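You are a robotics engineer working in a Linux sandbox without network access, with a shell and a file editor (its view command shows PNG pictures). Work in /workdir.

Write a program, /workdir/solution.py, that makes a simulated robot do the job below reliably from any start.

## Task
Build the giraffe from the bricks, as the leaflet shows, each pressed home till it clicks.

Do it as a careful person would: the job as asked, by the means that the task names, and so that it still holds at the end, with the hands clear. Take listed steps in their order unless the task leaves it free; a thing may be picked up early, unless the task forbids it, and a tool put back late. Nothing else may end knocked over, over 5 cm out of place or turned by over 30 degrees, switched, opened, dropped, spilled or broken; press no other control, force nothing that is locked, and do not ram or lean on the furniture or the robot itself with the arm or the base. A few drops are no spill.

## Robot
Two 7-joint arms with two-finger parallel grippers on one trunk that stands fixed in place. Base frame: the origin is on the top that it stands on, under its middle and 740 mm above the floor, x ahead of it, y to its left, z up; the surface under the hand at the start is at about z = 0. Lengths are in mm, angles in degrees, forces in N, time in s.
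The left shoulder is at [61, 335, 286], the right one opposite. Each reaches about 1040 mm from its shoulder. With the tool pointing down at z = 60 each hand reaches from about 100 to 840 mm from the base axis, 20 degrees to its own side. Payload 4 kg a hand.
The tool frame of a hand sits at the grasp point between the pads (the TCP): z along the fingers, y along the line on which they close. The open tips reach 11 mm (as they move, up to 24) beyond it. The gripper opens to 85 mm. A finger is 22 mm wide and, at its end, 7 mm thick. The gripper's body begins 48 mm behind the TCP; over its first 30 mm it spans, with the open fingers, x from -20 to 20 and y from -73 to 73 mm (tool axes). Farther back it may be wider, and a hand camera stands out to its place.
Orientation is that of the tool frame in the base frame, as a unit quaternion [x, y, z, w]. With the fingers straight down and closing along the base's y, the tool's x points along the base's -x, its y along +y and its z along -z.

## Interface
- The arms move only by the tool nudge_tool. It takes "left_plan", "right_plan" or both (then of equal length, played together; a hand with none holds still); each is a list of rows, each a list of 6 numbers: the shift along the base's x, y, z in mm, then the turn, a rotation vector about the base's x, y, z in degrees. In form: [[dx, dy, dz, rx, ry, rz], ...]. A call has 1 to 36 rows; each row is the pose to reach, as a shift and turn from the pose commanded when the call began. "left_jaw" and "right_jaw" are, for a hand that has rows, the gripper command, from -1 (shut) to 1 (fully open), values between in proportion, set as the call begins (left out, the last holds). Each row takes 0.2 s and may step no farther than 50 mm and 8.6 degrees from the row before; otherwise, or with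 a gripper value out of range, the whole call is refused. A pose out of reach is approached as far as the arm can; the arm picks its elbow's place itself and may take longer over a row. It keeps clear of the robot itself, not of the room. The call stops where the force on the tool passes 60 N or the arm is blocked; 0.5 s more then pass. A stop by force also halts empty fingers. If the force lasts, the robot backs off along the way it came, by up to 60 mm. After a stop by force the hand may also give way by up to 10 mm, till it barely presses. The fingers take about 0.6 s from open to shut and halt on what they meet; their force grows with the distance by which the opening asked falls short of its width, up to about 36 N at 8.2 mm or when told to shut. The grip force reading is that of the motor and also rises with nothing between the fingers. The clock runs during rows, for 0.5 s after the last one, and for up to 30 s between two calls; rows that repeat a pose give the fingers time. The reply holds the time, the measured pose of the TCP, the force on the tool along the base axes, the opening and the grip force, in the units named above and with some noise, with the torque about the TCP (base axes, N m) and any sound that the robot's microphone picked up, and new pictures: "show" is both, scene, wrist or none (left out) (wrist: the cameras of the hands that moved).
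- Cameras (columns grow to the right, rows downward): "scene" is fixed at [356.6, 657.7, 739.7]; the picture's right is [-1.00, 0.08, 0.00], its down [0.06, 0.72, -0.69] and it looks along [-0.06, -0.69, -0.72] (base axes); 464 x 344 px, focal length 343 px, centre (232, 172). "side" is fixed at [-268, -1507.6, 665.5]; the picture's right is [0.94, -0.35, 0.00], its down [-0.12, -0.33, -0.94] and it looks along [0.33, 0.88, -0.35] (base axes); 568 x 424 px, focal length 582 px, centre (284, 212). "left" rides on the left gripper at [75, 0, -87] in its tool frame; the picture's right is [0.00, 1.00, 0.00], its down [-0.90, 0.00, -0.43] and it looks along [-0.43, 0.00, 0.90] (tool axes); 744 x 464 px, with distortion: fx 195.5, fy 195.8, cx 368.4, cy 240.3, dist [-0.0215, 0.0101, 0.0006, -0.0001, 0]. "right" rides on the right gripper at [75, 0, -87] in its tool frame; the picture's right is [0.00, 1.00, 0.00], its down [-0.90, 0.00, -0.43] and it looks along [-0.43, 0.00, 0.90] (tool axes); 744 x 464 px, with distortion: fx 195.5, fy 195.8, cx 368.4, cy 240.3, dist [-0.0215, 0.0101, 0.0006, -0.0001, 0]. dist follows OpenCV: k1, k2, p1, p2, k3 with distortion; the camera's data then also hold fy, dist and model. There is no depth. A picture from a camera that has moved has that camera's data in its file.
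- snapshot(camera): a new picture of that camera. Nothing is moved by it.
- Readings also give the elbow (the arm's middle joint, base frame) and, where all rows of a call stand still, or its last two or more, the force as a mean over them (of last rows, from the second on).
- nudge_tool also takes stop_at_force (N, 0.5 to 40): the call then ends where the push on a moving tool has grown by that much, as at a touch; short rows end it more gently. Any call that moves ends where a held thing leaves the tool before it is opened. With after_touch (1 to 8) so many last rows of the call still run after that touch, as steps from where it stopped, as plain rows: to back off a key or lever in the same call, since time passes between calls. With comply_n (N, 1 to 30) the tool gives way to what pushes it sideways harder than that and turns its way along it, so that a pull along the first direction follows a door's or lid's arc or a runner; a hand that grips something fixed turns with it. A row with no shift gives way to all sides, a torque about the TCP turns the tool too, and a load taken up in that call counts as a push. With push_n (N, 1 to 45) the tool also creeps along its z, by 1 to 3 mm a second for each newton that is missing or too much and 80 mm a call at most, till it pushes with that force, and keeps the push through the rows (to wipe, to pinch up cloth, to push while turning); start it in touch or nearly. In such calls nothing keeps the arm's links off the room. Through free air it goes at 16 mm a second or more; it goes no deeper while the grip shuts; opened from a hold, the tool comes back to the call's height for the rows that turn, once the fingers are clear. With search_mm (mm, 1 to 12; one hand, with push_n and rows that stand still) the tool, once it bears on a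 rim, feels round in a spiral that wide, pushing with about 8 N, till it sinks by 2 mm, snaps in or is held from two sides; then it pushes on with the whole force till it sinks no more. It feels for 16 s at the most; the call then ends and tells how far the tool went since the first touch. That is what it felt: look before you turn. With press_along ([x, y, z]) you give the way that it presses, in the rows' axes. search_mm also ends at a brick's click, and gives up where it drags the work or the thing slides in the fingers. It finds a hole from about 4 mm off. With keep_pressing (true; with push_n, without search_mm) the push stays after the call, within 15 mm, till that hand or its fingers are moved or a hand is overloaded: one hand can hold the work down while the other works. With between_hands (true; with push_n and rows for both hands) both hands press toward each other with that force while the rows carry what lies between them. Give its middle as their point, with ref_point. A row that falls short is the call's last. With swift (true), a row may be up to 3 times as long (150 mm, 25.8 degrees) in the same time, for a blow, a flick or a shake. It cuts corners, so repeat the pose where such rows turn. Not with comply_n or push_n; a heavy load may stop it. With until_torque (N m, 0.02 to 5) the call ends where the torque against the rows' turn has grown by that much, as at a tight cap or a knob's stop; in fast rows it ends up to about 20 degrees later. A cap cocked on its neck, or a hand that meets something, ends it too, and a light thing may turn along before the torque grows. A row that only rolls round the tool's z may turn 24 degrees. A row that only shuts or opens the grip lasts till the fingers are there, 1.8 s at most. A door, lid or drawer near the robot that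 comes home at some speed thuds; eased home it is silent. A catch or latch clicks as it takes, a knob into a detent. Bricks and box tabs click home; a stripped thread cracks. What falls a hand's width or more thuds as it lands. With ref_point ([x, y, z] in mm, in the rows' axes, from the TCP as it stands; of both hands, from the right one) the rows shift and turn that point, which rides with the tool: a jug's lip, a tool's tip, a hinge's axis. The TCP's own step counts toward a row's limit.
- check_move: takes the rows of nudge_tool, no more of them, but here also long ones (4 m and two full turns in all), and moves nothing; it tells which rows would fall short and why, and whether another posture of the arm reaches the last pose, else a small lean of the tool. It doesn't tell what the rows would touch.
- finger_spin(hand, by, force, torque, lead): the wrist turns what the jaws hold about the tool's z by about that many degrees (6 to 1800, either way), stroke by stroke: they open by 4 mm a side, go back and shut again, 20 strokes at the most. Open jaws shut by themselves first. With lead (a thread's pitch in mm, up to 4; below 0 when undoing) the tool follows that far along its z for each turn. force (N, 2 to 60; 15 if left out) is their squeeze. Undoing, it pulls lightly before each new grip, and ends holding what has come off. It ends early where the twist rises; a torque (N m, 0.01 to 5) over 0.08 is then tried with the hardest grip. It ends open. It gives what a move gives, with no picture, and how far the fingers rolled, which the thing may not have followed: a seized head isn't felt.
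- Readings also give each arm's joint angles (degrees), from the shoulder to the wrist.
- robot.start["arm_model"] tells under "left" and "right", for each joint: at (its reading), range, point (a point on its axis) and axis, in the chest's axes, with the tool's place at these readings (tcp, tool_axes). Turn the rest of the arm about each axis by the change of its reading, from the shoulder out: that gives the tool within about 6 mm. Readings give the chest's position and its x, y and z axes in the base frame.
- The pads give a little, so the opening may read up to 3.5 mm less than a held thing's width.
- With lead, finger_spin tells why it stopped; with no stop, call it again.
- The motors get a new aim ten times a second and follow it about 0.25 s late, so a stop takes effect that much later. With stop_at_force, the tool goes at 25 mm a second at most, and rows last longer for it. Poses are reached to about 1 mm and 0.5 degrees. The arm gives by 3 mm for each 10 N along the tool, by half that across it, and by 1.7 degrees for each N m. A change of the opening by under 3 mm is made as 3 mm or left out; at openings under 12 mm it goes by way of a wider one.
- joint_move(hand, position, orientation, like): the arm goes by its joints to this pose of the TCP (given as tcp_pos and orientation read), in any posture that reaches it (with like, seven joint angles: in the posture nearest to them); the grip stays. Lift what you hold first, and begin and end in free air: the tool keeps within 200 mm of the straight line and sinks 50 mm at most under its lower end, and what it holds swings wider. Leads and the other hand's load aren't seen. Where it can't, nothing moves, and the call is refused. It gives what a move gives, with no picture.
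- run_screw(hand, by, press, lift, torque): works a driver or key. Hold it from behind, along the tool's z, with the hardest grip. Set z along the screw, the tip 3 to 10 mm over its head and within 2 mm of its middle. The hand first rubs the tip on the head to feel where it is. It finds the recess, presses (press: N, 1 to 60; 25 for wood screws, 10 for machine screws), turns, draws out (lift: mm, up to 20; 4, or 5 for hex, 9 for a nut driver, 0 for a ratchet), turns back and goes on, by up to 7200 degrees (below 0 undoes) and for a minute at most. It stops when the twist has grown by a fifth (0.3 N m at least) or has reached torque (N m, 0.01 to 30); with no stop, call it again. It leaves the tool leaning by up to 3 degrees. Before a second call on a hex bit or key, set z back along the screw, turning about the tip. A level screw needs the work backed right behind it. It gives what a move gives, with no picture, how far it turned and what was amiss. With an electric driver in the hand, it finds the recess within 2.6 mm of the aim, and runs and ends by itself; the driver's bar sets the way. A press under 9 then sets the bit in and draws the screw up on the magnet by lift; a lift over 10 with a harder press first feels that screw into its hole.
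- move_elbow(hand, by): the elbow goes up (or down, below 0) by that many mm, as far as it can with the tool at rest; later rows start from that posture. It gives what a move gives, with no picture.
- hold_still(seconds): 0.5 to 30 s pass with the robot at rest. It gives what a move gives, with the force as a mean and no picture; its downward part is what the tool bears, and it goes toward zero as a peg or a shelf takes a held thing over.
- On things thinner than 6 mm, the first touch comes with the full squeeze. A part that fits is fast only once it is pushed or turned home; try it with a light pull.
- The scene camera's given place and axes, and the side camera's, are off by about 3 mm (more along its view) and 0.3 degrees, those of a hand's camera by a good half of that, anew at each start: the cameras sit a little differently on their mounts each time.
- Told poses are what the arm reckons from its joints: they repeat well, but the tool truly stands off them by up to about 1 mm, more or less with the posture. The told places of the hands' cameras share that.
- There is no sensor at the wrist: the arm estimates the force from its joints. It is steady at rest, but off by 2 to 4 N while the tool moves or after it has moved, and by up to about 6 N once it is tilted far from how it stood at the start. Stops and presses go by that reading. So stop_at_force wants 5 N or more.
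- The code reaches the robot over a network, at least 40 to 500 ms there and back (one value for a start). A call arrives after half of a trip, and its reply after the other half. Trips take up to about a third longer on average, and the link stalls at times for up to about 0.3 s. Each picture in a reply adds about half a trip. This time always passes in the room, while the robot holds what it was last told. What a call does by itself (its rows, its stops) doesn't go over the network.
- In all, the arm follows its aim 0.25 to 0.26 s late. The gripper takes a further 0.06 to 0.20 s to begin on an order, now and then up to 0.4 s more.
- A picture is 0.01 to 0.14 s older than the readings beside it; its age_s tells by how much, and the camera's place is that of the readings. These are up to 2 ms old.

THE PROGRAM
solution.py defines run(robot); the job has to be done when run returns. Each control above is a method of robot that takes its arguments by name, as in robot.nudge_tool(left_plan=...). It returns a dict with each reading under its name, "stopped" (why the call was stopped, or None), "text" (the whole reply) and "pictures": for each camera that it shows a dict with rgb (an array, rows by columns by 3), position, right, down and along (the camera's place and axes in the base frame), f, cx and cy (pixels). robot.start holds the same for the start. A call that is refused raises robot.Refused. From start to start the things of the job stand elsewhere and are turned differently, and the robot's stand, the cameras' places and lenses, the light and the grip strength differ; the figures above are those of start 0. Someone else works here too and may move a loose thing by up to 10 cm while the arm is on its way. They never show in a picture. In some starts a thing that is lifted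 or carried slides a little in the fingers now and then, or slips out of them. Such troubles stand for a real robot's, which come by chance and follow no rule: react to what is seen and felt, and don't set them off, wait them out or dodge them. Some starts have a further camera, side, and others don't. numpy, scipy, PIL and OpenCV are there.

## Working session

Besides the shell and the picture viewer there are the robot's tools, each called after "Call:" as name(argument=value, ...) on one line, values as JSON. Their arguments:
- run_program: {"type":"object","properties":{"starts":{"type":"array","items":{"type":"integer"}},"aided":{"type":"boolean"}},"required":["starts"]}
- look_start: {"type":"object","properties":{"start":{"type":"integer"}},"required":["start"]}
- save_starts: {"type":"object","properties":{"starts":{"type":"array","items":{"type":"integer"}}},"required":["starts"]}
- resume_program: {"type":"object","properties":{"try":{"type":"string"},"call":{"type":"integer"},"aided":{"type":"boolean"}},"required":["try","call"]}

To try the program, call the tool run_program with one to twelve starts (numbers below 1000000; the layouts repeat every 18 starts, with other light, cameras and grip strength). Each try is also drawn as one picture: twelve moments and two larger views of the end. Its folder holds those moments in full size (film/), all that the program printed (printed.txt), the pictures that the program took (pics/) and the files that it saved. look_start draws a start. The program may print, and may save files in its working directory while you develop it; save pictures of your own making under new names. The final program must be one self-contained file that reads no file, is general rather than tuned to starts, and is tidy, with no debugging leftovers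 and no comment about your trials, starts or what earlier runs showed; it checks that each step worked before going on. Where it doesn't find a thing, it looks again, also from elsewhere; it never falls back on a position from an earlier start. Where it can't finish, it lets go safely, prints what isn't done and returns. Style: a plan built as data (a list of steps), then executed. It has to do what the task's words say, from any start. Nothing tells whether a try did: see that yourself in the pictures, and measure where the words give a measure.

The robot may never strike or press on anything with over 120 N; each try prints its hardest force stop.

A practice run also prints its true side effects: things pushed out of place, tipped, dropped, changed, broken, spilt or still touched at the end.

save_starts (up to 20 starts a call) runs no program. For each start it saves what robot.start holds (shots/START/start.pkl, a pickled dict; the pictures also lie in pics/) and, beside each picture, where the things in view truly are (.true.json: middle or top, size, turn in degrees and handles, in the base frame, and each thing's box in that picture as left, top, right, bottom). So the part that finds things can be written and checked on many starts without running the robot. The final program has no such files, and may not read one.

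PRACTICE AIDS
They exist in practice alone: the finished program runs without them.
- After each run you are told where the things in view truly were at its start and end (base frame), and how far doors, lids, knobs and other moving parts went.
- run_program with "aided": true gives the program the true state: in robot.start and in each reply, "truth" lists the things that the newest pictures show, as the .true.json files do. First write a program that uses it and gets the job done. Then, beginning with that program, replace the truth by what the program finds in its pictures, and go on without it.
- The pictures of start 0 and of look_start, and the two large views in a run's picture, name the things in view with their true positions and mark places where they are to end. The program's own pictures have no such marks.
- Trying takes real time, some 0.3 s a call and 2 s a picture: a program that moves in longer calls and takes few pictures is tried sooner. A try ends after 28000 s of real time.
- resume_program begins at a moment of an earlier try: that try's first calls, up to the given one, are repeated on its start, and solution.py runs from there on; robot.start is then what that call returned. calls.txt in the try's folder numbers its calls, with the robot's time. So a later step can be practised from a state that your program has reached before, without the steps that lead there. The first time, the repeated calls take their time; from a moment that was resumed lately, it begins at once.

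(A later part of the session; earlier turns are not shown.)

View /workdir/view/a.png

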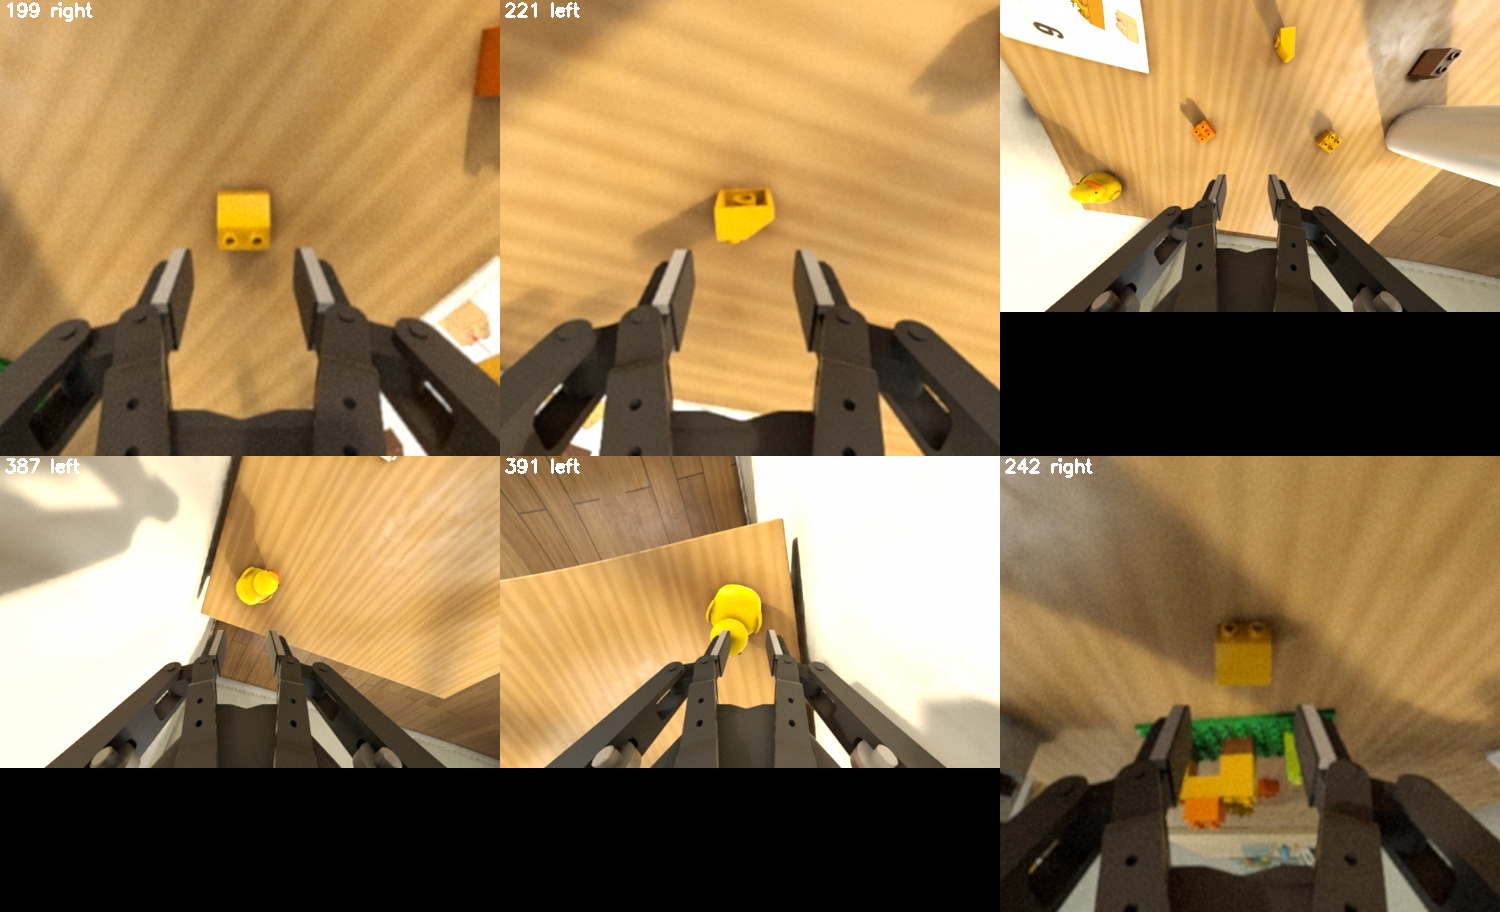

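```bash
cd /workdir; ls; wc -l parts/*.py; cat parts/00_head.py parts/05_plan.py
```

```text
dev
parts
parts_v1
parts_v2
parts_v3
parts_v4
pics
runs
shots
solution.py
start0
view
    16 parts/00_head.py
    74 parts/05_plan.py
    92 parts/10_geom.py
   186 parts/20_kin.py
   107 parts/30_view.py
    66 parts/35_leaflet.py
   190 parts/40_model.py
   254 parts/45_find.py
    61 parts/47_plate.py
   207 parts/50_table.py
   106 parts/55_grips.py
   133 parts/60_arm.py
   158 parts/65_choose.py
   569 parts/70_build.py
  2219 total
"""Build the leaflet's giraffe on the base plate.

The job is the list PLAN. For each brick in it the robot looks, picks the brick up, lines it up
with the studs by the hand camera, presses it home and checks the seat.
Lengths are in mm, angles in degrees, forces in N.
"""
import itertools
from collections import Counter, namedtuple
from contextlib import suppress
from dataclasses import dataclass, replace
from functools import cached_property, lru_cache

import cv2
import numpy as np
from scipy.spatial.transform import Rotation

# ---------------------------------------------------------------------------------------------
# The plan
# ---------------------------------------------------------------------------------------------

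STUD_PITCH, STUD_HEIGHT, BRICK_HEIGHT, PLATE_HEIGHT = 16.0, 4.3, 19.2, 6.4


@dataclass(frozen=True)
class Shape:
    name: str
    length: int                 # studs along its x
    width: int = 2
    height: float = BRICK_HEIGHT
    sloped: bool = False        # the slope runs down toward +x

    @property
    def size(self):
        return np.array([self.length * STUD_PITCH - 0.2, self.width * STUD_PITCH - 0.2, self.height])

    @property
    def same_turns(self):
        """Turns about z that leave the shape as it is."""
        return (0,) if self.sloped else (0, 90, 180, 270) if self.length == self.width else (0, 180)


SQUARE = Shape('2x2 brick', 2)
SLOPE = Shape('sloped brick', 2, sloped=True)
FOUR = Shape('2x4 brick', 4)
SIX = Shape('2x6 brick', 6)
PLATE = Shape('base plate', 12, 6, PLATE_HEIGHT)


@dataclass(frozen=True)
class Step:
    """One brick on the plate's two middle rows. The plate's x points the way the giraffe looks."""
    panel: int
    colour: str
    shape: Shape
    along: int          # its middle, in studs from the plate's middle
    level: int
    yaw: int = 0
    hold_at: int = 0    # where to hold and press it, in studs from its own middle

    def __str__(self):
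        return f'leaflet step {self.panel}, {self.colour} {self.shape.name}'

    @property
    def seat(self):
        return Pose.flat(self.along * STUD_PITCH, 0, PLATE_HEIGHT + self.level * BRICK_HEIGHT, self.yaw)

    def bears(self, other):
        return (other.level == self.level + 1
                and abs(other.along - self.along) < (other.shape.length + self.shape.length) / 2)


PLAN = [
    Step(2, 'brown', SQUARE, along=-4, level=0),
    Step(2, 'brown', SQUARE, along=0, level=0),
    Step(2, 'lime', SQUARE, along=4, level=0),
    Step(3, 'yellow', SQUARE, along=-4, level=1),
    Step(3, 'yellow', SQUARE, along=0, level=1),
    Step(3, 'lime', SLOPE, along=4, level=1),
    Step(4, 'yellow', SIX, along=-2, level=2),
    Step(5, 'orange', SQUARE, along=-2, level=3),
    Step(5, 'yellow', SLOPE, along=-4, level=3, yaw=180),
    Step(5, 'yellow', SQUARE, along=0, level=3),
    Step(6, 'orange', SQUARE, along=0, level=4),
    Step(7, 'yellow', SQUARE, along=0, level=5),
    Step(8, 'orange', SQUARE, along=0, level=6),
    Step(9, 'yellow', FOUR, along=1, level=7, hold_at=-1),
    Step(10, 'brown', SLOPE, along=0, level=8),
]
```

```bash
cd /workdir; cat parts/70_build.py | head -420
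```

```text
# ---------------------------------------------------------------------------------------------
# Doing the job
# ---------------------------------------------------------------------------------------------

PRESS_IN_HAND, PRESS_ON_TOP = 23.0, 46.0    # held by its sides, a brick slides under a harder push
# Try by try: how far the brick is slid round on the studs, and about which point beside the aim.
WIGGLES = [(1.2, (0, 0)), (1.6, (0, 0)), (1.2, (0.9, 0)), (1.2, (-0.5, 0.8)), (1.2, (-0.5, -0.8)), (2.2, (0, 0))]
PUSHES = [(0, 0), (5, 0), (-5, 0), (0, 5), (0, -5)]     # try by try, beside the middle of the studs
TRIAL_LIFT = 7.0
BARE_SEAT = 0.22
TRIES_PER_STEP = 8


@dataclass(eq=False)
class Load:
    """The brick in a hand."""
    arm: Arm
    brick: Brick
    width: float
    held: Pose      # the brick in the tool frame
    unmoved: bool = True

    @property
    def there(self):
        return abs(self.arm.opening - self.width) < 3.5

    @property
    def pose(self):
        return self.arm.pose @ self.held


def nearest_turn(shape, pose, like):
    """Of the poses that are the same for this shape, the one that is turned most like another."""
    return max((pose @ Pose.flat(0, 0, 0, spin) for spin in shape.same_turns),
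               key=lambda one: np.trace(one.R.T @ like.R))


def bearers(step):
    """Where along the plate's studs the step's brick has something under it."""
    below = [other.along for other in PLAN if other.bears(step) and other.shape.length <= step.shape.length]
    return below or [step.along]


class Builder:
    def __init__(self, robot):
        self.link = Link(robot)
        self.arms = [Arm(self.link, side) for side in ('left', 'right')]
        self.rng = np.random.default_rng(0)
        self.table, self.load = Table([arm.chain.foot for arm in self.arms]), None
        self.focus = np.array([300.0, 0.0, 0.0])    # where a search begins

    # --- getting about -----------------------------------------------------------------------

    def chooser(self):
        return Chooser(self.table, self.arms)

    def travel(self, arm, q):
        """Take an arm through free air to a posture."""
        other, = (one for one in self.arms if one is not arm)
        balls = [HAND_BALLS, finger_balls(arm.opening)]
        if self.load and self.load.arm is arm:
            balls.append(held_balls(self.load.brick.shape, self.load.held))
        obstacles = self.table.overhead() + other.chain.capsules(other.q)
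        way = arm.chain.route(arm.q, q, np.vstack(balls), obstacles, self.rng)
        if way is None:
            arm.unreached.append(arm.chain.pose(q))
            raise Trouble(f'the {arm.side} arm finds no free way')
        for waypoint in way:
            for piece in arm.chain.split(arm.q, waypoint):
                arm.swing(piece)

    def park(self, arm):
        if np.abs(arm.q - arm.parked).max() > 12:
            self.travel(arm, arm.parked)

    def go(self, stop):
        """Bring the hand to the pose before a stop, with the other arm out of the way."""
        self.park(*(one for one in self.arms if one is not stop.arm))
        if np.abs(stop.arm.q - stop.q).max() > 3:
            self.travel(stop.arm, stop.q)

    # --- looking -----------------------------------------------------------------------------

    def hand(self, arm):
        """What hides part of the table from that hand's camera."""
        solids = hand_solids(arm.pose, arm.opening)
        if self.load and self.load.arm is arm:
            return np.concatenate([solids, model_of(self.load.brick.shape).at(self.load.pose).solids])
        return solids

    def sight_plate(self, arm, view):
        """The plate's pose in this picture, or None. Its height also trims the camera's place."""
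        plate = self.table.locate_plate(view, self.hand(arm))
        if plate and np.linalg.norm(plate.p - view.pose.p) < 420 and arm.pose.R[2, 2] < -0.9:
            error = plate.p[2]
            if abs(arm.camera_trim + error) < 7:
                arm.camera_trim += error
                view.pose, plate = view.pose.shifted(-error * UP), plate.shifted(-error * UP)
        return plate

    def take_in(self, arm, view):
        plate = self.table.plate
        if plate is None or in_sight(view, plate.apply(rim_marks(0, 5)), self.hand(arm)).mean() > 0.5:
            self.sight_plate(arm, view)
        self.table.notice(view, self.hand(arm))

    def look_at(self, point, distance):
        yaws = np.arange(0, 360, 45) + self.rng.uniform(0, 45)
        stop = self.chooser().lookout(point, distance, yaws, pitches=(0, -25, -50))
        note('look_at', point, distance, stop and stop.arm.side)  #DEV
        if stop:
            self.go(stop)
            self.take_in(stop.arm, stop.arm.picture())
            self.table.visited.append(stop.tool)

    def look_again(self, brick):
        self.table.bricks.remove(brick)
        self.look_at(brick.middle, 200)

    def sweep(self, done, distance, looks=16):
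        """Look at the parts of the table not yet seen, the near ones first, until done() holds."""
        table = self.table
        for _ in range(looks):
            cells = table.cells[table.unseen]
            if done() or not len(cells):
                return
            crowd = (np.linalg.norm(cells[:, None] - cells, axis=2) < distance / 2).sum(1)
            point = cells[(np.sqrt(crowd) - np.linalg.norm(cells - self.focus, axis=1) / 110).argmax()]
            table.unseen &= np.linalg.norm(table.cells - point, axis=1) > 70
            self.look_at(point, distance)

    def survey(self):
        """Find the leaflet, the plate and as many bricks as the plan has."""
        views = {name: View(picture) for name, picture in self.link.readings['pictures'].items()}
        stand = find_leaflet(list(views.values()))
        for arm in self.arms:
            if stand is None:
                arm.move(arm.aim.shifted(150 * UP), stride=40)
                views[arm.side] = arm.picture()
                stand = find_leaflet(list(views.values()))
        edge = stand and find_back_edge(list(views.values()), stand)
        self.table = table = Table([arm.chain.foot for arm in self.arms], stand, edge)
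        for arm in self.arms:
            self.take_in(arm, views[arm.side])
        self.sweep(lambda: table.plate and not any(map(table.lacks, BRICK_COLOURS)), 300, looks=3)
        if table.plate is None:
            self.find_plate()

    def find_plate(self):
        """Look for the plate where it was, then all over the table."""
        table, before = self.table, self.table.plate
        if before:
            self.look_at(before.p + (table.height + 20) * UP, 210)
        for distance in (330, 260):
            table.unseen[:] = True
            self.sweep(lambda: table.plate is not before, distance)
        if table.plate is before:
            raise DeadEnd('the base plate is not to be seen')

    def find(self, step):
        """The known bricks that may be of the step's kind; where there is none, look for one."""
        table = self.table

        def fitting():
            return [brick for brick in table.bricks if brick.score > GOOD_FIT and brick.may_be_for(step)]

        def check_doubtful():
            alike = [brick for brick in table.bricks if brick.colour == step.colour]
            for brick in sorted(alike, key=lambda one: (one.score > GOOD_FIT, -one.seen_from)):
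                if not fitting() and brick in table.bricks and not all(brick.rank[:2]):
                    self.look_again(brick)

        for distance in (280, 230, 280):
            self.sweep(lambda: fitting() or not table.lacks(step.colour), distance)
            check_doubtful()
            self.sweep(fitting, distance)
            check_doubtful()
            if fitting():
                return fitting()
            table.unseen[:] = True
            for brick in table.bricks:
                brick.seen_from = np.inf
        raise DeadEnd('no such brick is to be seen')

    def sight_load(self, view):
        """Bring the held brick's place in the hand up to date; object if it isn't what it should be."""
        load, tool = self.load, self.load.arm.pose
        model, hand = model_of(load.brick.shape), hand_solids(tool, load.arm.opening)
        guess = load.pose
        frame = np.c_[unit(np.cross(tool.R[:, 1], UP)), tool.R[:, 1], UP]
        kept, _ = slide(view, model, guess, hand, (0.8, 0.8, 0), (5, 4, 0), frame)
        kept, score = refine(view, model, kept, (3, 3, 0.6 if load.unmoved else 1.0, 0.2, 0.3, 0.3), hand, frame)
        middle = Pose(tool.apply([0, 0, tip_reach(load.width) - 6]), frame)
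        tried = [slide(view, model, middle @ Pose(np.zeros(3), turn('y', pitch)) @ middle.inverse() @ kept,
                       hand, (1.5, 0, 1.5), (8, 0, 7), frame) for pitch in range(-36, 37, 6)]
        free = max(tried, key=lambda one: one[1])[0]
        for _ in range(2):
            free, free_score = refine(view, model, free, (3, 3, 3, 0.3, 4, 0.3), hand, frame)
        apart = np.linalg.norm(free.apply(model.points) - kept.apply(model.points), axis=1).max()
        gain = evidence(view, model, free, hand) / max(evidence(view, model, kept, hand), 0.1)
        note('load', (tool.inverse() @ kept).p, score, 'free', frame.T @ (free.p - kept.p), frame.T @ rotvec(free.R @ kept.R.T), free_score, gain)  #DEV
        if apart > 1.5 and gain > 1.06:
            kept, score, load.unmoved = free, free_score, False
        elif load.unmoved:
            kept = Pose(kept.p, guess.R)
        if score < GOOD_FIT:
            raise Trouble('the brick in the hand is not seen as expected')
        seen = tool.inverse() @ kept
        load.held = tool.inverse() @ kept.shifted((guess.p[2] - kept.p[2]) * UP) if load.unmoved else seen
        return seen

    # --- taking and leaving ------------------------------------------------------------------

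    def choose(self, step):
        """The next transfer that brings a brick to the step's seat or nearer, or clears the way to one.

        A brick that has fallen on the plate goes first.
        """
        found, chooser = self.find(step), self.chooser()
        for bricks in (list(filter(self.table.on_plate, found)), found):
            direct = list(filter(None, (chooser.direct(brick, step) for brick in bricks
                                        if brick.is_for(step) and not self.table.on_plate(brick))))
            if direct:
                return min(direct, key=lambda transfer: transfer.cost)
            for brick in sorted(bricks, key=lambda one: not one.is_for(step)):
                transfer = chooser.relay(brick, step if brick.is_for(step) else None, self.rng)
                if transfer:
                    return transfer
        for brick in self.table.around(found):
            transfer = chooser.relay(brick, None, self.rng)
            if transfer:
                return transfer
        self.look_again(found[0])
        raise Trouble('no arm can get at the brick')

    def take(self, transfer):
        """Look at the brick from close by and, if it lies as believed, pick it up."""
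        arm, grip, planned = transfer.take.arm, transfer.grip, transfer.take.tool
        opening = grip.width + TAKING_ROOM
        self.go(transfer.take)
        arm.move(transfer.take.before, opening=opening, rest=2)
        view = arm.picture()
        if shows(view, transfer.brick, self.table.covers(self.hand(arm))):
            transfer.brick.seen_from = np.inf
        self.take_in(arm, view)
        self.table.visited.append(planned)
        for brick in self.table.bricks:
            if brick.is_for(transfer.brick) and all(brick.rank[:2]):
                pose = nearest_turn(brick.shape, brick.pose, planned @ grip.tool.inverse())
                tool = pose @ grip.tool
                stop = tool.near(planned) and self.chooser().at_table(arm, tool, opening, brick)
                if stop:
                    break
        else:
            if transfer.brick in self.table.bricks:
                self.look_again(transfer.brick)
            return False
        self.table.bricks.remove(brick)
        self.focus = brick.pose.p
        arm.retreat = stop.before
        arm.move(stop.before.towards(tool, 0.4))
        arm.move(tool, stride=8, stop_at_force=12)
        arm.move(tool, opening=0, rest=3)
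        held = grip.tool.inverse()
        held = held.shifted((arm.pose.inverse().apply(pose.p) - held.p) * [1, 0, 1])
        self.load = Load(arm, brick, grip.width, held)
        if not self.load.there:
            self.load = None
            arm.move(tool, opening=opening, rest=3)
            raise Trouble('the fingers did not close on the brick as meant')
        return True

    def withdraw(self, arm):
        """Go back into free air from between the bricks."""
        target, arm.retreat = arm.retreat, None
        if target:
            arm.move(target)

    def release(self):
        arm, width = self.load.arm, self.load.width
        self.load = None
        arm.move(arm.aim, opening=width + LEAVING_ROOM, rest=3)
        self.withdraw(arm)

    def set_down(self, stop, settles):
        """Leave the held brick on the table, to settle in that pose."""
        arm, brick = stop.arm, self.load.brick
        self.go(stop)
        view = arm.picture()
        self.take_in(arm, view)
        if not self.chooser().at_table(arm, stop.tool, self.load.width + LEAVING_ROOM, None):
            raise Trouble('the spot on the table is not free')
        with suppress(Trouble):
            self.sight_load(view)
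        lowest = (stop.tool @ self.load.held).apply(hull_of(brick.shape))[:, 2].min()
        tool = stop.tool.shifted(max(0.5 - lowest, -1.0) * UP)
        arm.retreat = stop.before
        arm.move(stop.before.towards(tool, 0.7))
        with suppress(Trouble):
            arm.move(tool, stride=3, rest=1, stop_at_force=8)
        self.release()
        self.focus = settles.p
        self.table.bricks.append(replace(brick, pose=settles, seen_from=np.inf))
        self.take_in(arm, arm.picture())

    def fetch(self, step):
        """Get the step's brick into a hand, in a grip that can seat it.

        Gives the stop at the seat, or None for a brick that clings to the plate already.
        """
        for _ in range(10):
            transfer = self.choose(step)
            note('transfer', step, transfer.take.arm.side, transfer.brick.pose.p, 'tool z', transfer.take.tool.R[:, 2], 'to', transfer.settles and transfer.settles.p, transfer.leave.tool.R[:, 2])  #DEV
            if not self.take(transfer):
                continue
            arm, brick = self.load.arm, self.load.brick
            if brick.upright and brick.pose.p[2] > 3 and not self.try_lift(arm):
                if brick.is_for(step) and gap(brick.pose.p, (self.table.plate @ step.seat).p) < 5:
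                    return None
                self.release()
                raise Trouble('a brick clings to the plate where it does not belong')
            self.withdraw(arm)
            if transfer.settles is None:
                return transfer.leave
            self.set_down(transfer.leave, transfer.settles)
        raise Trouble('the brick could not be taken')

    # --- seating -----------------------------------------------------------------------------

    def home_pose(self, step, view, plate):
        """The tool's pose at which the held brick is home, as this picture has it."""
        if plate is None:
            raise Trouble('the plate is not where it was')
        held = self.sight_load(view)
        seat = nearest_turn(step.shape, plate @ step.seat, self.load.pose)
        seat = Pose.flat(*seat.p, seat.yaw)
        home = seat @ held.inverse()
        tips = held.inverse().apply([(x, 0, tip_reach(self.load.width)) for x in (-11, 11)])
        hold = (plate.inverse() @ seat).apply(tips.mean(0))[0] / STUD_PITCH - step.along - step.hold_at
        note('home', (seat.inverse() @ self.load.arm.pose @ held).p, rotvec((seat.inverse() @ self.load.arm.pose @ held).R), 'tips', tips[:, 2], hold, 'dz', (self.load.arm.pose @ held).p[2] - self.load.pose.p[2], plate.p[2])  #DEV
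        lowest = STUD_HEIGHT + 0.3 if step.level in (0, 3) else 1.0
        if tips[:, 2].min() < lowest or tips[:, 2].mean() > 15 or abs(hold) > 0.5 or home.R[2, 2] > -0.9:
            raise Trouble('the brick has slid too far in the fingers')
        return home

    def approach(self, step, stop):
        """Bring the held brick to just over its seat, following the plate if that has moved."""
        arm = stop.arm
        for _ in range(4):
            self.go(stop)
            view = arm.picture()
            plate = self.sight_plate(arm, view)
            home = self.home_pose(step, view, plate)
            stop = self.chooser().at_seat(arm, home, self.load.width + LEAVING_ROOM, step)
            if stop is None:
                raise Trouble('the seat is out of reach in this grip')
            if gap(home.p, arm.pose.p) < 14:
                break
        else:
            raise Trouble('the hand does not get over the seat')
        if self.table.seat_shows(view, plate, step, self.hand(arm)) < BARE_SEAT:
            raise Trouble('the seat is not bare')
        aside = sum(2.0 * np.sign(step.along - other.along) * self.table.plate.R[:, 0]
                    for other in self.table.built
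                    if other.level == step.level and abs(step.along - other.along) == 2)
        arm.retreat = stop.before
        arm.move(stop.before.shifted(aside), home.shifted(aside + 28 * UP))
        arm.move(home.shifted(aside + 15 * UP), home.shifted(aside / 4 + 12 * UP), stride=7, rest=1)

    def wiggle(self, arm, home, radius):
        """Set the brick lightly on the studs and slide it round there, so that it drops between them."""
        touch = home.shifted(1.8 * UP)
        arm.move(home.shifted(9 * UP), touch, stride=1.0)
        touch = touch.shifted((touch.p - arm.pose.p) * [0.7, 0.7, 0])
        shares = np.linspace(0, 1, int(14 * radius))[1:]
        angles = self.rng.uniform(0, 2 * np.pi) + 2 * np.pi * (0.6 + radius) * shares
        spiral = radius * np.sqrt(shares)[:, None] * np.c_[np.cos(angles), np.sin(angles), 0 * angles]
        note('  touch', arm.pose.p - home.p, arm.read('wrist_force'))  #DEV
        arm.move(*map(touch.shifted, spiral), touch)
        note('  wiggled', arm.pose.p - home.p, arm.read('wrist_force'))  #DEV

    def press(self, arm, home, limit, idle, due):
        """Push down toward a height until the joins due have clicked or the force is at its limit; ease off."""
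        force = np.zeros(3)
        target = arm.aim.shifted((home - 3 - arm.aim.p[2]) * UP)
        with suppress(Trouble):
            while True:
                force = arm.weigh(target) - idle
                note('  press', arm.aim.p[2] - home, arm.pose.p[2] - home, force, self.link.joins - due)  #DEV
                if (self.link.joins >= due or force[2] > limit - 2 or arm.pose.p[2] < home - 2.5
                        or arm.aim.p[2] < home - 1.3 * SAG * limit - 2):
                    break
                deeper = np.clip(SAG * (limit - force[2]), 1, limit / 9)
                target = arm.aim.shifted(0.1 * force * [1, 1, 0] - deeper * UP)
        arm.move(Pose(arm.pose.p + 0.03 * force[2] * UP, arm.aim.R), stride=6, rest=1)

    def try_lift(self, arm):
        """Lift the held brick a little. Gives the picture from there and the plate, or None if that came too."""
        start = arm.aim
        arm.move(start.shifted(TRIAL_LIFT * UP), stride=3, rest=1)
        view = arm.picture()
        plate = self.table.locate_plate(view, self.hand(arm), TRIAL_LIFT / 2)
        note('lift', plate and plate.p[2])  #DEV
        if plate and plate.p[2] < TRIAL_LIFT / 2:
            return view, plate
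        arm.move(start, stride=2, rest=1)
        return None

    def press_in(self, step, due):
        """Work the held brick onto its studs, until it clicks or at least clings to them."""
        arm, heard = self.load.arm, self.link.clicks
        view = arm.picture()
        sight = view, self.table.locate_plate(view, self.hand(arm))
        for radius, beside in WIGGLES:
            home = self.home_pose(step, *sight)
            if gap(home.p, arm.pose.p) > 5:
                raise Trouble('the plate or the brick has moved')
            home = home.shifted(TEST_OFFSET())  #DEV
            idle = arm.read('wrist_force')
            self.wiggle(arm, home.shifted([*beside, 0]), radius)
```

```bash
cd /workdir; sed -n '420,600p' parts/70_build.py; cat parts/35_leaflet.py
```

```text
            self.wiggle(arm, home.shifted([*beside, 0]), radius)
            self.press(arm, home.p[2], PRESS_IN_HAND, idle, due)
            if self.link.clicks > heard:
                return
            if not self.load.there:
                raise Trouble('the brick has left the fingers')
            if arm.pose.p[2] < home.p[2] + 1:
                return
            sight = self.try_lift(arm)
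            if sight is None:
                return
        raise Trouble('the brick does not find its studs')

    def push(self, arm, point):
        """Push on a point with the lower edge of the shut fingers. Gives how much higher it was met."""
        rot = arm.aim.R
        edge = 7 * np.clip(-rot[2, 0] / 0.05, -1, 1) * rot[:, 0] * [1, 1, 0]
        home = Pose(point - edge - tip_reach(0) * rot[:, 2] + PAD_HALF_WIDTH * abs(rot[2, 0]) * UP, rot)
        arm.retreat = Pose(np.r_[home.p[:2], max(arm.aim.p[2], home.p[2] + 12)], rot)
        arm.move(arm.retreat, home.shifted(7 * UP), rest=1)
        self.press(arm, home.p[2] - 8 * abs(rot[2, 0]), PRESS_ON_TOP, arm.read('wrist_force'), self.link.joins + 1)
        proud = arm.pose.p[2] - home.p[2]
        self.withdraw(arm)
        return proud

    def press_on_top(self, arm, step, due):
        """Push a brick over each thing that bears it, and round there till it clicks. True if it is home."""
        seat = self.table.plate @ step.seat
        arm.move(arm.aim, opening=0, rest=3)
        for x, y in PUSHES:
            points = [((along - step.along) * STUD_PITCH - 6 * step.shape.sloped + x * (1 - step.shape.sloped / 2),
                       y, BRICK_HEIGHT + STUD_HEIGHT) for along in bearers(step)]
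            proud = max([self.push(arm, point) for point in seat.apply(points)])
            note('pushed', x, y, proud, self.link.joins - due)  #DEV
            if self.link.joins >= due or proud > 2.5:
                break
        arm.move(arm.aim.shifted(10 * UP), opening=46, rest=3)
        return self.link.joins >= due or proud < 1

    def build(self, step):
        """Fetch the step's brick and seat it; finish from above what the grip could not press."""
        stop = self.fetch(step)
        arm, due = self.load.arm, self.link.joins + 1
        if stop:
            self.approach(step, stop)
            self.press_in(step, due)
        self.release()
        clicked = self.link.joins >= due
        if clicked:
            self.table.built.append(step)
        view = arm.picture()
        plate = self.sight_plate(arm, view)
        if not plate or self.table.brick_shows(view, plate, step, self.hand(arm)) < GOOD_FIT:
            raise Trouble('the brick is not seen on its seat')
        if not clicked:
            if not self.press_on_top(arm, step, due):
                raise Trouble('the brick did not go home')
            self.table.built.append(step)
        elif len(bearers(step)) > 1:
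            self.press_on_top(arm, step, due)

    def inspect(self):
        """Look at the giraffe from its side, and strike off what isn't there."""
        table = self.table
        yaws = table.plate.yaw + np.array([90, -90, 70, -70, 110, -110, 45, -45, 135, -135])
        point = table.plate.p + (table.height + 20) * UP
        stop = self.chooser().lookout(point, 240, yaws, pitches=(30, -50, -35))
        if stop:
            self.go(stop)
            view = stop.arm.picture()
            plate = self.sight_plate(stop.arm, view)
            if plate:
                table.check_build(view, plate, self.hand(stop.arm))
            table.notice(view, self.hand(stop.arm))

    # --- when something goes wrong -----------------------------------------------------------

    def free_hands(self):
        """Get the hands empty and into free air."""
        if self.load:
            self.load.arm.move(self.load.arm.aim, opening=0, rest=3)
            if not self.load.there:
                self.focus, self.load = self.load.arm.pose.p * [1, 1, 0], None
        for arm in self.arms:
            self.withdraw(arm)
        if self.load:
            load = self.load
            found = self.chooser().resting_place(load.arm, load.brick.shape, load.held, load.width, self.rng)
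            if found is None:
                raise Trouble('there is no place to set the brick down')
            self.set_down(*found)

    def recover(self, step):
        """Take stock after a mishap: the plate, what stands on it, and a brick that may have fallen."""
        self.free_hands()
        self.table.unseen[:] = True
        self.find_plate()
        if self.table.built:
            self.inspect()
        self.sweep(lambda: step is None or not self.table.lacks(step.colour), 250, looks=3)

    def carry_out(self, plan):
        """Do the steps in their order, taking up the work again after each mishap."""
        mishaps, troubled = Counter(), False
        while True:
            step = next((step for step in plan if step not in self.table.built), None)
            try:
                if troubled:
                    self.recover(step)
                    troubled = False
                elif step:
                    self.build(step)
                else:
                    self.inspect()
                    if len(self.table.built) == len(plan):
                        return
            except Exception as trouble:
                if not isinstance(trouble, Trouble): print(traceback.format_exc())  #DEV
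                print(f'{step or "at the end"}: {trouble}')
                mishaps[step], troubled = mishaps[step] + 1, True
                if mishaps[step] >= TRIES_PER_STEP or isinstance(trouble, DeadEnd):
                    return

    def finish(self):
        """Leave nothing in the hands and take both arms clear."""
        with suppress(Trouble):
            self.free_hands()
        if self.load:
            arm = self.load.arm
            arm.retreat = arm.aim
            with suppress(Trouble):
                arm.move(arm.aim.shifted(-arm.aim.p[2] * UP), stop_at_force=8)
            with suppress(Trouble):
                self.release()
        for arm in sorted(self.arms, key=lambda one: -one.pose.p[2]):
            with suppress(Trouble):
                self.withdraw(arm)
                self.park(arm)


def run(robot):
    builder = Builder(robot)
    try:
        builder.survey()
        builder.carry_out(PLAN)
    except Trouble as trouble:
        print(trouble)
    builder.finish()
    left = [step for step in PLAN if step not in builder.table.built]
    print('\n'.join(f'Not done: {step}' for step in left) or 'The giraffe is built.')
# ---------------------------------------------------------------------------------------------
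# The leaflet's stand and the walls, which the arms have to keep off
# ---------------------------------------------------------------------------------------------

SHEET_WIDTH, SHEET_HEIGHT, SHEET_SLANT = 420.0, 297.0, 60.0


def on_sheet(sideways, upward):
    """Points of the sheet in the stand's frame (middle of the lower edge, x into the stand)."""
    side, up = np.array(list(itertools.product(sideways, upward)), float).T
    return np.c_[up * np.cos(np.radians(SHEET_SLANT)), side, up * np.sin(np.radians(SHEET_SLANT))]


def find_leaflet(views):
    """The stand's pose: white sheet, wood before and beside it, green plan in its last panel."""
    marks = [(on_sheet(np.linspace(-203, 203, 8), (8, 70, 130, 210, 285)), {'paper': 1, 'wood': -1}),
             (on_sheet(np.linspace(-200, 200, 9), (0,)) - [12, 0, 0], {'paper': -2, 'wood': 1}),
             (on_sheet((-222, 222), (15, 50, 90, 140)), {'paper': -0.7, 'wood': 1}),
             (on_sheet((-175, -150, -125), (30, 60)), {'green': 2})]
    layers = [(view, points, sum(weight * view.colours[name] for name, weight in weights.items()))
              for view in views for points, weights in marks]

    def score(params):
        return sum(sample(image, view.project(spread_flat(points, params))).sum(1)
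                   for view, points, image in layers)

    guesses = []
    for yaw in range(-125, 126, 10):
        grid = np.array(list(itertools.product(range(150, 1001, 25), range(-650, 651, 25), [yaw])))
        scores = score(grid)
        guesses += [(scores[i], grid[i]) for i in scores.argsort()[-2:]]
    guesses.sort(key=lambda guess: -guess[0])
    stages = [((10, 10, 3), (3, 3, 3)), ((3, 3, 1), (3, 3, 3))]
    (x, y, yaw), best = max((search(score, guess, stages) for _, guess in guesses[:8]),
                            key=lambda found: found[1])
    return Pose.flat(x, y, 0, yaw) if best > 30 else None


def find_back_edge(views, stand):
    """The table's edge behind the stand, with x into the wall: wood before it, none beyond."""
    square = Pose.flat(*stand.p, 90 * round(stand.yaw / 90))
    sideways = [side * far for side in (-1, 1) for far in range(230, 601, 20)]

    def wood(*depths):
        points = square.apply(list(itertools.product(depths, sideways, [0])))
        return sum(sample(view.colours['wood'], view.project(points)).sum() for view in views)

    best, depth = max((wood(x - 22, x - 8) - wood(x + 8, x + 22), x) for x in range(164, 360, 6))
    note('edge', depth, best)  #DEV
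    return square @ Pose.flat(depth if best > 15 else 190, 0)


def leaflet_obstacles(stand):
    """The sheet and its prop."""
    sheet = Pose(on_sheet([0], [SHEET_HEIGHT / 2])[0], turn('y', -SHEET_SLANT))
    return [Box(stand @ sheet, np.array([SHEET_HEIGHT / 2 + 8, SHEET_WIDTH / 2 + 8, 7])),
            Box(stand @ Pose.flat(140, 0, 50), np.array([75, SHEET_WIDTH / 2 + 8, 60]))]


def room_obstacles(edge):
    """The wall, all that is beyond the table's ends, and its back corners, where other things stand."""
    return [Box(edge @ Pose.flat(x, y), np.array(half)) for x, y, half in
            [(500, 0, (500, 2000, 2000)), (0, 1280, (2000, 500, 2000)), (0, -1280, (2000, 500, 2000)),
             (0, 760, (170, 290, 100)), (0, -760, (170, 290, 100))]]
```

```bash
cd /workdir; cat parts/50_table.py parts/60_arm.py
```

```text
# ---------------------------------------------------------------------------------------------
# What is known of the table
# ---------------------------------------------------------------------------------------------

SIGHT = 560.0
LOOSE_THINGS = Box(Pose.flat(0, 0), np.array([2000, 2000, 26]))


class Table:
    """The leaflet, the plate with what is built on it, and the loose bricks as last seen."""

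    def __init__(self, feet, stand=None, back_edge=None):
        leaflet = leaflet_obstacles(stand) if stand else []
        self.room = room_obstacles(back_edge) if back_edge else []
        self.fixed = TRUNK + leaflet + self.room
        self.screens = np.array([box_solid(-box.half, box.half, box.pose) for box in leaflet]
                                + [box_solid((-45, -45, 0), (45, 45, 290), Pose.flat(*foot)) for foot in feet]
                                + [box_solid((-35, -35, 0), (35, 35, 120))])
        self.plate, self.built, self.bricks = None, [], []
        self.visited = []   # poses from which a hand has looked already; a new one shows more
        self.landmarks = [*feet, *(stand.apply(on_sheet((-200, 200), (0,))) if stand else [])]
        cells = np.array(list(itertools.product(range(-20, 941, 40), range(-620, 621, 40), [12])), float)
        bodies = self.fixed + [Capsule(foot, foot + UP, 60) for foot in feet]
        self.cells = cells[np.min([body.distance(cells) for body in bodies], 0) > 12]
        self.unseen = np.ones(len(self.cells), bool)

    @property
    def build(self):
        """The model of the plate and its bricks, in the plate's frame."""
        return Model.join([model_of(PLATE)] + [model_of(step.shape).at(step.seat) for step in self.built])

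    @property
    def standing(self):
        return [Brick(step.colour, step.shape, self.plate @ step.seat) for step in self.built]

    @property
    def supports(self):
        """The plate and its bricks."""
        return [Brick('green', PLATE, self.plate), *self.standing] if self.plate else []

    @property
    def height(self):
        return max([step.level + 1 for step in self.built] + [0]) * BRICK_HEIGHT

    @property
    def wanted(self):
        """For each colour, the shapes that are still to be built in."""
        shapes = {}
        for step in PLAN:
            if step not in self.built and step.shape not in shapes.setdefault(step.colour, []):
                shapes[step.colour].append(step.shape)
        return shapes

    def on_plate(self, brick):
        """Whether a loose brick lies on the plate, at its rim or on what is built."""
        return bool(self.plate) and all(abs(self.plate.inverse().apply(brick.middle)[:2]) < PLATE.size[:2] / 2 + 16)

    def around(self, bricks):
        """The other loose bricks that lie close to these, the nearest first."""
        def distance(other):
            return min(brick.box.distance(other.hull).min() for brick in bricks)
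        return sorted((other for other in self.bricks if other not in bricks and distance(other) < 50),
                      key=distance)

    def obstacles(self, but=None):
        return self.fixed + [brick.box for brick in self.supports + self.bricks if brick is not but]

    def overhead(self, but=None):
        """What an arm on its way has to clear."""
        tall = [brick.box for brick in self.supports + self.bricks
                if brick is not but and brick.hull[:, 2].max() > 26]
        return self.fixed + [LOOSE_THINGS] + tall

    def lacks(self, colour):
        """Whether fewer bricks of that colour are known than the plan has."""
        known = [brick for brick in self.bricks if brick.score > GOOD_FIT] + self.built
        return (sum(one.colour == colour for one in known) < sum(step.colour == colour for step in PLAN))

    def free_spots(self, shape, but=None):
        """Places between known things where a brick could stand alone, the handiest first."""
        outline = cv2.convexHull(np.float32([*self.landmarks, self.plate.p])[:, :2].copy())
        spots = self.cells[[cv2.pointPolygonTest(outline, tuple(cell[:2]), True) > 10 for cell in self.cells]]
        room = np.min([body.distance(spots) for body in self.obstacles(but)], 0) - shape.size[0] / 2
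        cost = np.linalg.norm(spots - self.plate.p, axis=1) + 4 * np.maximum(0, 90 - room)
        chosen = []
        for spot in spots[room > 35][cost[room > 35].argsort()]:
            if all(gap(spot, other) > 110 for other in chosen):
                chosen.append(spot)
        return chosen

    def locate_plate(self, view, hand, height=0.0):
        """Bring the plate's place up to date. Gives its pose as this picture has it, or None."""
        guess = self.plate and self.plate.shifted(height * UP)
        pose = fit_plate(view, self.build, guess, np.concatenate([hand, self.screens]))
        if pose:
            self.plate = Pose.flat(*pose.p[:2], 0, pose.yaw)
        return pose

    def seat_shows(self, view, plate, step, hand):
        """How well the picture shows the studs that the step's brick is to cover."""
        others = [other for other in self.built if other.level <= step.level and other != step]
        build = Model.join([model_of(PLATE)] + [model_of(other.shape).at(other.seat) for other in others])
        local = step.seat.inverse().apply(build.points)
        under = (np.abs(local[:, :2]) < step.shape.size[:2] / 2 - 1).all(1) & (np.abs(local[:, 2] - 4) < 1)
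        seen = visible(view, build.only(under), plate, hand)
        score = agreement(view, *edge_pixels(view, seen, plate)).mean() if len(seen.points) > 40 else 1.0
        note('seat', len(seen.points), float(score))  #DEV
        return score

    def brick_shows(self, view, plate, step, hand):
        """How well the picture shows the step's brick on its seat."""
        solids = [model_of(other.shape).at(plate @ other.seat).solids for other in self.built if other != step]
        others, model, seat = np.concatenate([hand, *solids]), model_of(step.shape), plate @ step.seat
        pose, _ = slide(view, model, seat.shifted(2 * UP), others, (0, 0, 0.5), (0, 0, 8))
        pose, score = refine(view, model, pose, (0.4, 0.4, 2, 0.3, 0.3, 0.5), others)
        note('placed', (seat.inverse() @ pose).p, score, colour_of(view, silhouette(view, pose.apply(hull_of(step.shape)))))  #DEV
        return score

    def check_build(self, view, plate, hand):
        """Strike off the built bricks that a picture from the side shows neither by colour nor by edges."""
        solids = np.concatenate([hand, self.screens, self.build.at(plate).solids])
        flanks = list(itertools.product((-12, -8, -4), (-16.5, 16.5), (5, 9, 13)))
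        for step in sorted(self.built, key=lambda one: -one.level):
            points = (plate @ step.seat).apply(flanks)
            shares = sample(view.colours[step.colour], view.project(points[~hidden(points, view.pose.p, solids)]))
            note('check', step, len(shares), shares.mean() if len(shares) else -1)  #DEV
            if (len(shares) > 4 and shares.mean() < 0.15 and not any(step.bears(other) for other in self.built)
                    and self.brick_shows(view, plate, step, hand) < GOOD_FIT):
                self.built.remove(step)

    def covers(self, hand=NO_SOLIDS):
        """The solids that may hide a loose brick."""
        return np.concatenate([hand, self.screens, *(brick.model.solids[:1] for brick in self.standing)])

    def notice(self, view, hand):
        """Bring the loose bricks in this picture up to date."""
        others = self.covers(hand)
        self.unseen &= ~in_sight(view, self.cells, others, 0.85 * SIGHT)
        for brick in list(self.bricks):
            if brick in self.bricks and shows(view, brick, others) and not stays(view, brick, others):
                self.bricks.remove(brick)
                if np.linalg.norm(brick.pose.p - view.pose.p) < CLOSE_LOOK and brick.score > GOOD_FIT:
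                    self.examine(view, np.argwhere(silhouette(view, brick.hull))[:, ::-1], brick.colour, others)
        for colour in self.wanted:
            tried = np.zeros(view.rgb.shape[:2], bool)
            for _ in range(3):
                taken = np.zeros(tried.shape, np.uint8)
                for brick in self.bricks + [brick for brick in self.standing if brick.colour == colour]:
                    taken |= silhouette(view, brick.hull)
                taken = cv2.dilate(taken, np.ones((5, 5), np.uint8)) > 0
                for blob in blobs((view.colours[colour] > 0.4) & ~taken & ~tried):
                    on_hand = hidden(view.meet(blob[::10], 0), view.pose.p, hand).mean() > 0.5
                    tried[blob[:, 1], blob[:, 0]] = on_hand or not self.examine(view, blob, colour, others)

    def examine(self, view, blob, colour, others):
        """Enter the brick behind a patch, or a guess that wants a closer look. True for a good fit."""
        place, along, down = view.meet(blob.mean(0) + [(0, 0), (1, 0), (0, 1)], 12)
        area = len(blob) * np.linalg.norm(np.cross(along - place, down - place))
        if (not 200 < area < 20000 or not in_sight(view, place[None], self.screens)[0]
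                or any(box.distance(place) < 0 for box in self.room)):
            return False
        neighbours = self.fixed + [brick.box for brick in self.bricks if brick.score > GOOD_FIT]
        supports = [brick.box for brick in self.supports]
        brick = identify(view, blob, colour, self.wanted.get(colour, []), supports, neighbours, others)
        if brick is None:
            if (area < 600 or np.linalg.norm(place - view.pose.p) < CLOSE_LOOK
                    or hidden(place[None], view.pose.p, others)[0]):
                return False
            brick = Brick(colour, SQUARE, Pose.flat(*place[:2]), seen_from=np.inf)
        surroundings = brick.middle + (brick.hull - brick.middle) * [1.3, 1.3, 1]
        share = 0.5 if brick.score > CLEAR_FIT and self.on_plate(brick) else 0.8
        if not shows(view, brick, others, share) or not in_sight(view, surroundings, NO_SOLIDS).all():
            brick.seen_from = np.inf
        rivals = [other for other in self.bricks if brick.overlaps(other)]
        if any(other.rank >= brick.rank for other in rivals):
            return False
        note('see', brick.colour, brick.shape.name, brick.pose.p, brick.pose.yaw, brick.pose.R[2], brick.score, brick.seen_from)  #DEV
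        self.bricks = [other for other in self.bricks if other not in rivals] + [brick]
        if brick.score > GOOD_FIT and brick.seen_from < SIGHT:
            self.landmarks.append(brick.pose.p)
        return brick.score > GOOD_FIT


def in_sight(view, points, others, sight=SIGHT):
    """Which points the camera sees from near enough and from steeply enough above."""
    rays, pixels = points - view.pose.p, view.project(points)
    distance = np.linalg.norm(rays, axis=1)
    seen = (distance < sight) & (-rays[:, 2] > 0.55 * distance)
    seen &= ((pixels > 4) & (pixels < view.size - 5)).all(1)
    return seen & ~hidden(points, view.pose.p, others)


def shows(view, brick, others, share=0.8):
    return in_sight(view, brick.hull, others).mean() >= share


def stays(view, brick, others):
    """False where this picture can tell better what lies there, or shows that the brick is gone."""
    distance = np.linalg.norm(brick.pose.p - view.pose.p)
    if distance < 0.8 * brick.seen_from and not (brick.seen_from < CLOSE_LOOK and brick.score > CLEAR_FIT):
        return False
    pose, score = refine(view, model_of(brick.shape), brick.pose, (3, 3, 1.5, 0.5, 0.5, 3), others)
    if score > max(0.75 * brick.score, GOOD_FIT) and gap(pose.p, brick.pose.p) < 4:
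        return True
    return distance > max(brick.seen_from, 200) and view.colours['wood'][silhouette(view, brick.hull)].mean() < 0.4


# ---------------------------------------------------------------------------------------------
# Commands to the arms
# ---------------------------------------------------------------------------------------------

FULL_OPENING = 85.0
PARKED = np.array([4, -12, 0, 42, 0, 50, 0], float)
SAG = 0.38      # mm by which the arm gives for each newton that it presses with


class Trouble(Exception):
    """A part of the job did not go as meant."""


class Refusal(Trouble):
    """The robot would not do as told, and has not moved."""


class DeadEnd(Trouble):
    """Trying again would not help."""


class Link:
    """The robot, its latest readings and the sounds heard so far."""

    def __init__(self, robot):
        self.robot, self.readings, self.sounds = robot, dict(robot.start), ''

    @property
    def clicks(self):
        return self.sounds.count('click')

    @property
    def joins(self):
        """The clicks, less the pops of bricks that have come apart again."""
        return self.clicks - self.sounds.count('pop')

    def call(self, control, **arguments):
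        try:
            reply = getattr(self.robot, control)(**arguments)
        except self.robot.Refused as refusal:
            refused(control, arguments, refusal)  #DEV
            raise Refusal(f'{control} was refused: {refusal}') from refusal
        record(control, arguments, reply)  #DEV
        self.readings.update(reply)
        self.sounds += str(reply.get('heard', ''))
        return reply


class Arm:
    def __init__(self, link, side):
        start = link.robot.start
        chest = Pose(np.array(start['chest position']), np.array(start['chest axes']).T)
        self.link, self.side = link, side
        self.chain = Chain(start['arm_model'][side], chest)
        self.aim = self.pose        # the pose last commanded
        self.retreat = None         # the way back into free air, while the hand is among the bricks
        self.unreached = []         # poses that the robot would not take it to
        self.camera_trim = 0.0      # by how much the camera sits farther along the tool than told

    def read(self, name):
        return np.array(self.link.readings[f'{self.side}_{name}'], float)

    @property
    def q(self):
        return self.read('joint angles')

    @property
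    def pose(self):
        return Pose(self.read('tcp_pos'), Rotation.from_quat(self.read('orientation')).as_matrix())

    @property
    def opening(self):
        return float(self.read('grip_width'))

    @property
    def parked(self):
        """The posture in which it is out of the other arm's way."""
        return np.r_[PARKED[:6], np.clip(self.q[6], -150, 150)]

    def move(self, *targets, opening=None, rest=0, stride=20.0, **options):
        """Take the tool along straight lines through the targets, then rest for some rows."""
        way = [self.aim]
        for target in targets:
            last = way[-1]
            count = max(np.linalg.norm(target.p - last.p) / stride,
                        np.linalg.norm(rotvec(target.R @ last.R.T)) / 7, 1)
            way += [last.towards(target, share) for share in np.linspace(0, 1, int(np.ceil(count)) + 1)[1:]]
        options[f'{self.side}_plan'] = [
            np.r_[pose.p - self.aim.p, rotvec(pose.R @ self.aim.R.T)].round(3).tolist()
            for pose in way[1:] + way[-1:] * rest]
        if opening is not None:
            options[f'{self.side}_jaw'] = float(np.clip(2 * opening / FULL_OPENING - 1, -1, 1))
        reply = self.link.call('nudge_tool', **options)
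        self.arrive(way[-1], reply)
        return reply

    def swing(self, q):
        """Go by the joints to a posture; where that is refused, by halves, and a short way straight."""
        pose = self.chain.pose(q)
        try:
            reply = self.link.call('joint_move', hand=self.side, position=pose.p.tolist(), like=q.tolist(),
                                   orientation=Rotation.from_matrix(pose.R).as_quat().tolist())
        except Refusal:
            if np.abs(q - self.q).max() < 12:
                self.move(pose)
            else:
                self.swing((self.q + q) / 2)
                self.swing(q)
            return
        if reply['stopped']:
            self.link.call('hold_still', seconds=0.5)
        self.arrive(pose, reply)

    def arrive(self, target, reply):
        """Keep track of the commanded pose, and object where the tool has not got there."""
        leeway = 4 + 1.5 * SAG * np.linalg.norm(self.read('wrist_force'))
        if reply['stopped'] or np.linalg.norm(self.pose.p - target.p) > leeway:
            self.aim = self.pose
            if not reply['stopped']:
                self.unreached.append(target)
            raise Trouble(reply['stopped'] or f'the {self.side} hand fell short')
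        self.aim = target

    def weigh(self, target):
        """Move a little and give the force on the tool at rest there."""
        return np.array(self.move(target, rest=2, stride=1.0)[f'{self.side}_mean force'])

    def picture(self):
        view = View(self.link.call('snapshot', camera=self.side)['pictures'][self.side])
        view.pose = view.pose.shifted(self.camera_trim * self.pose.R[:, 2])
        return view
```

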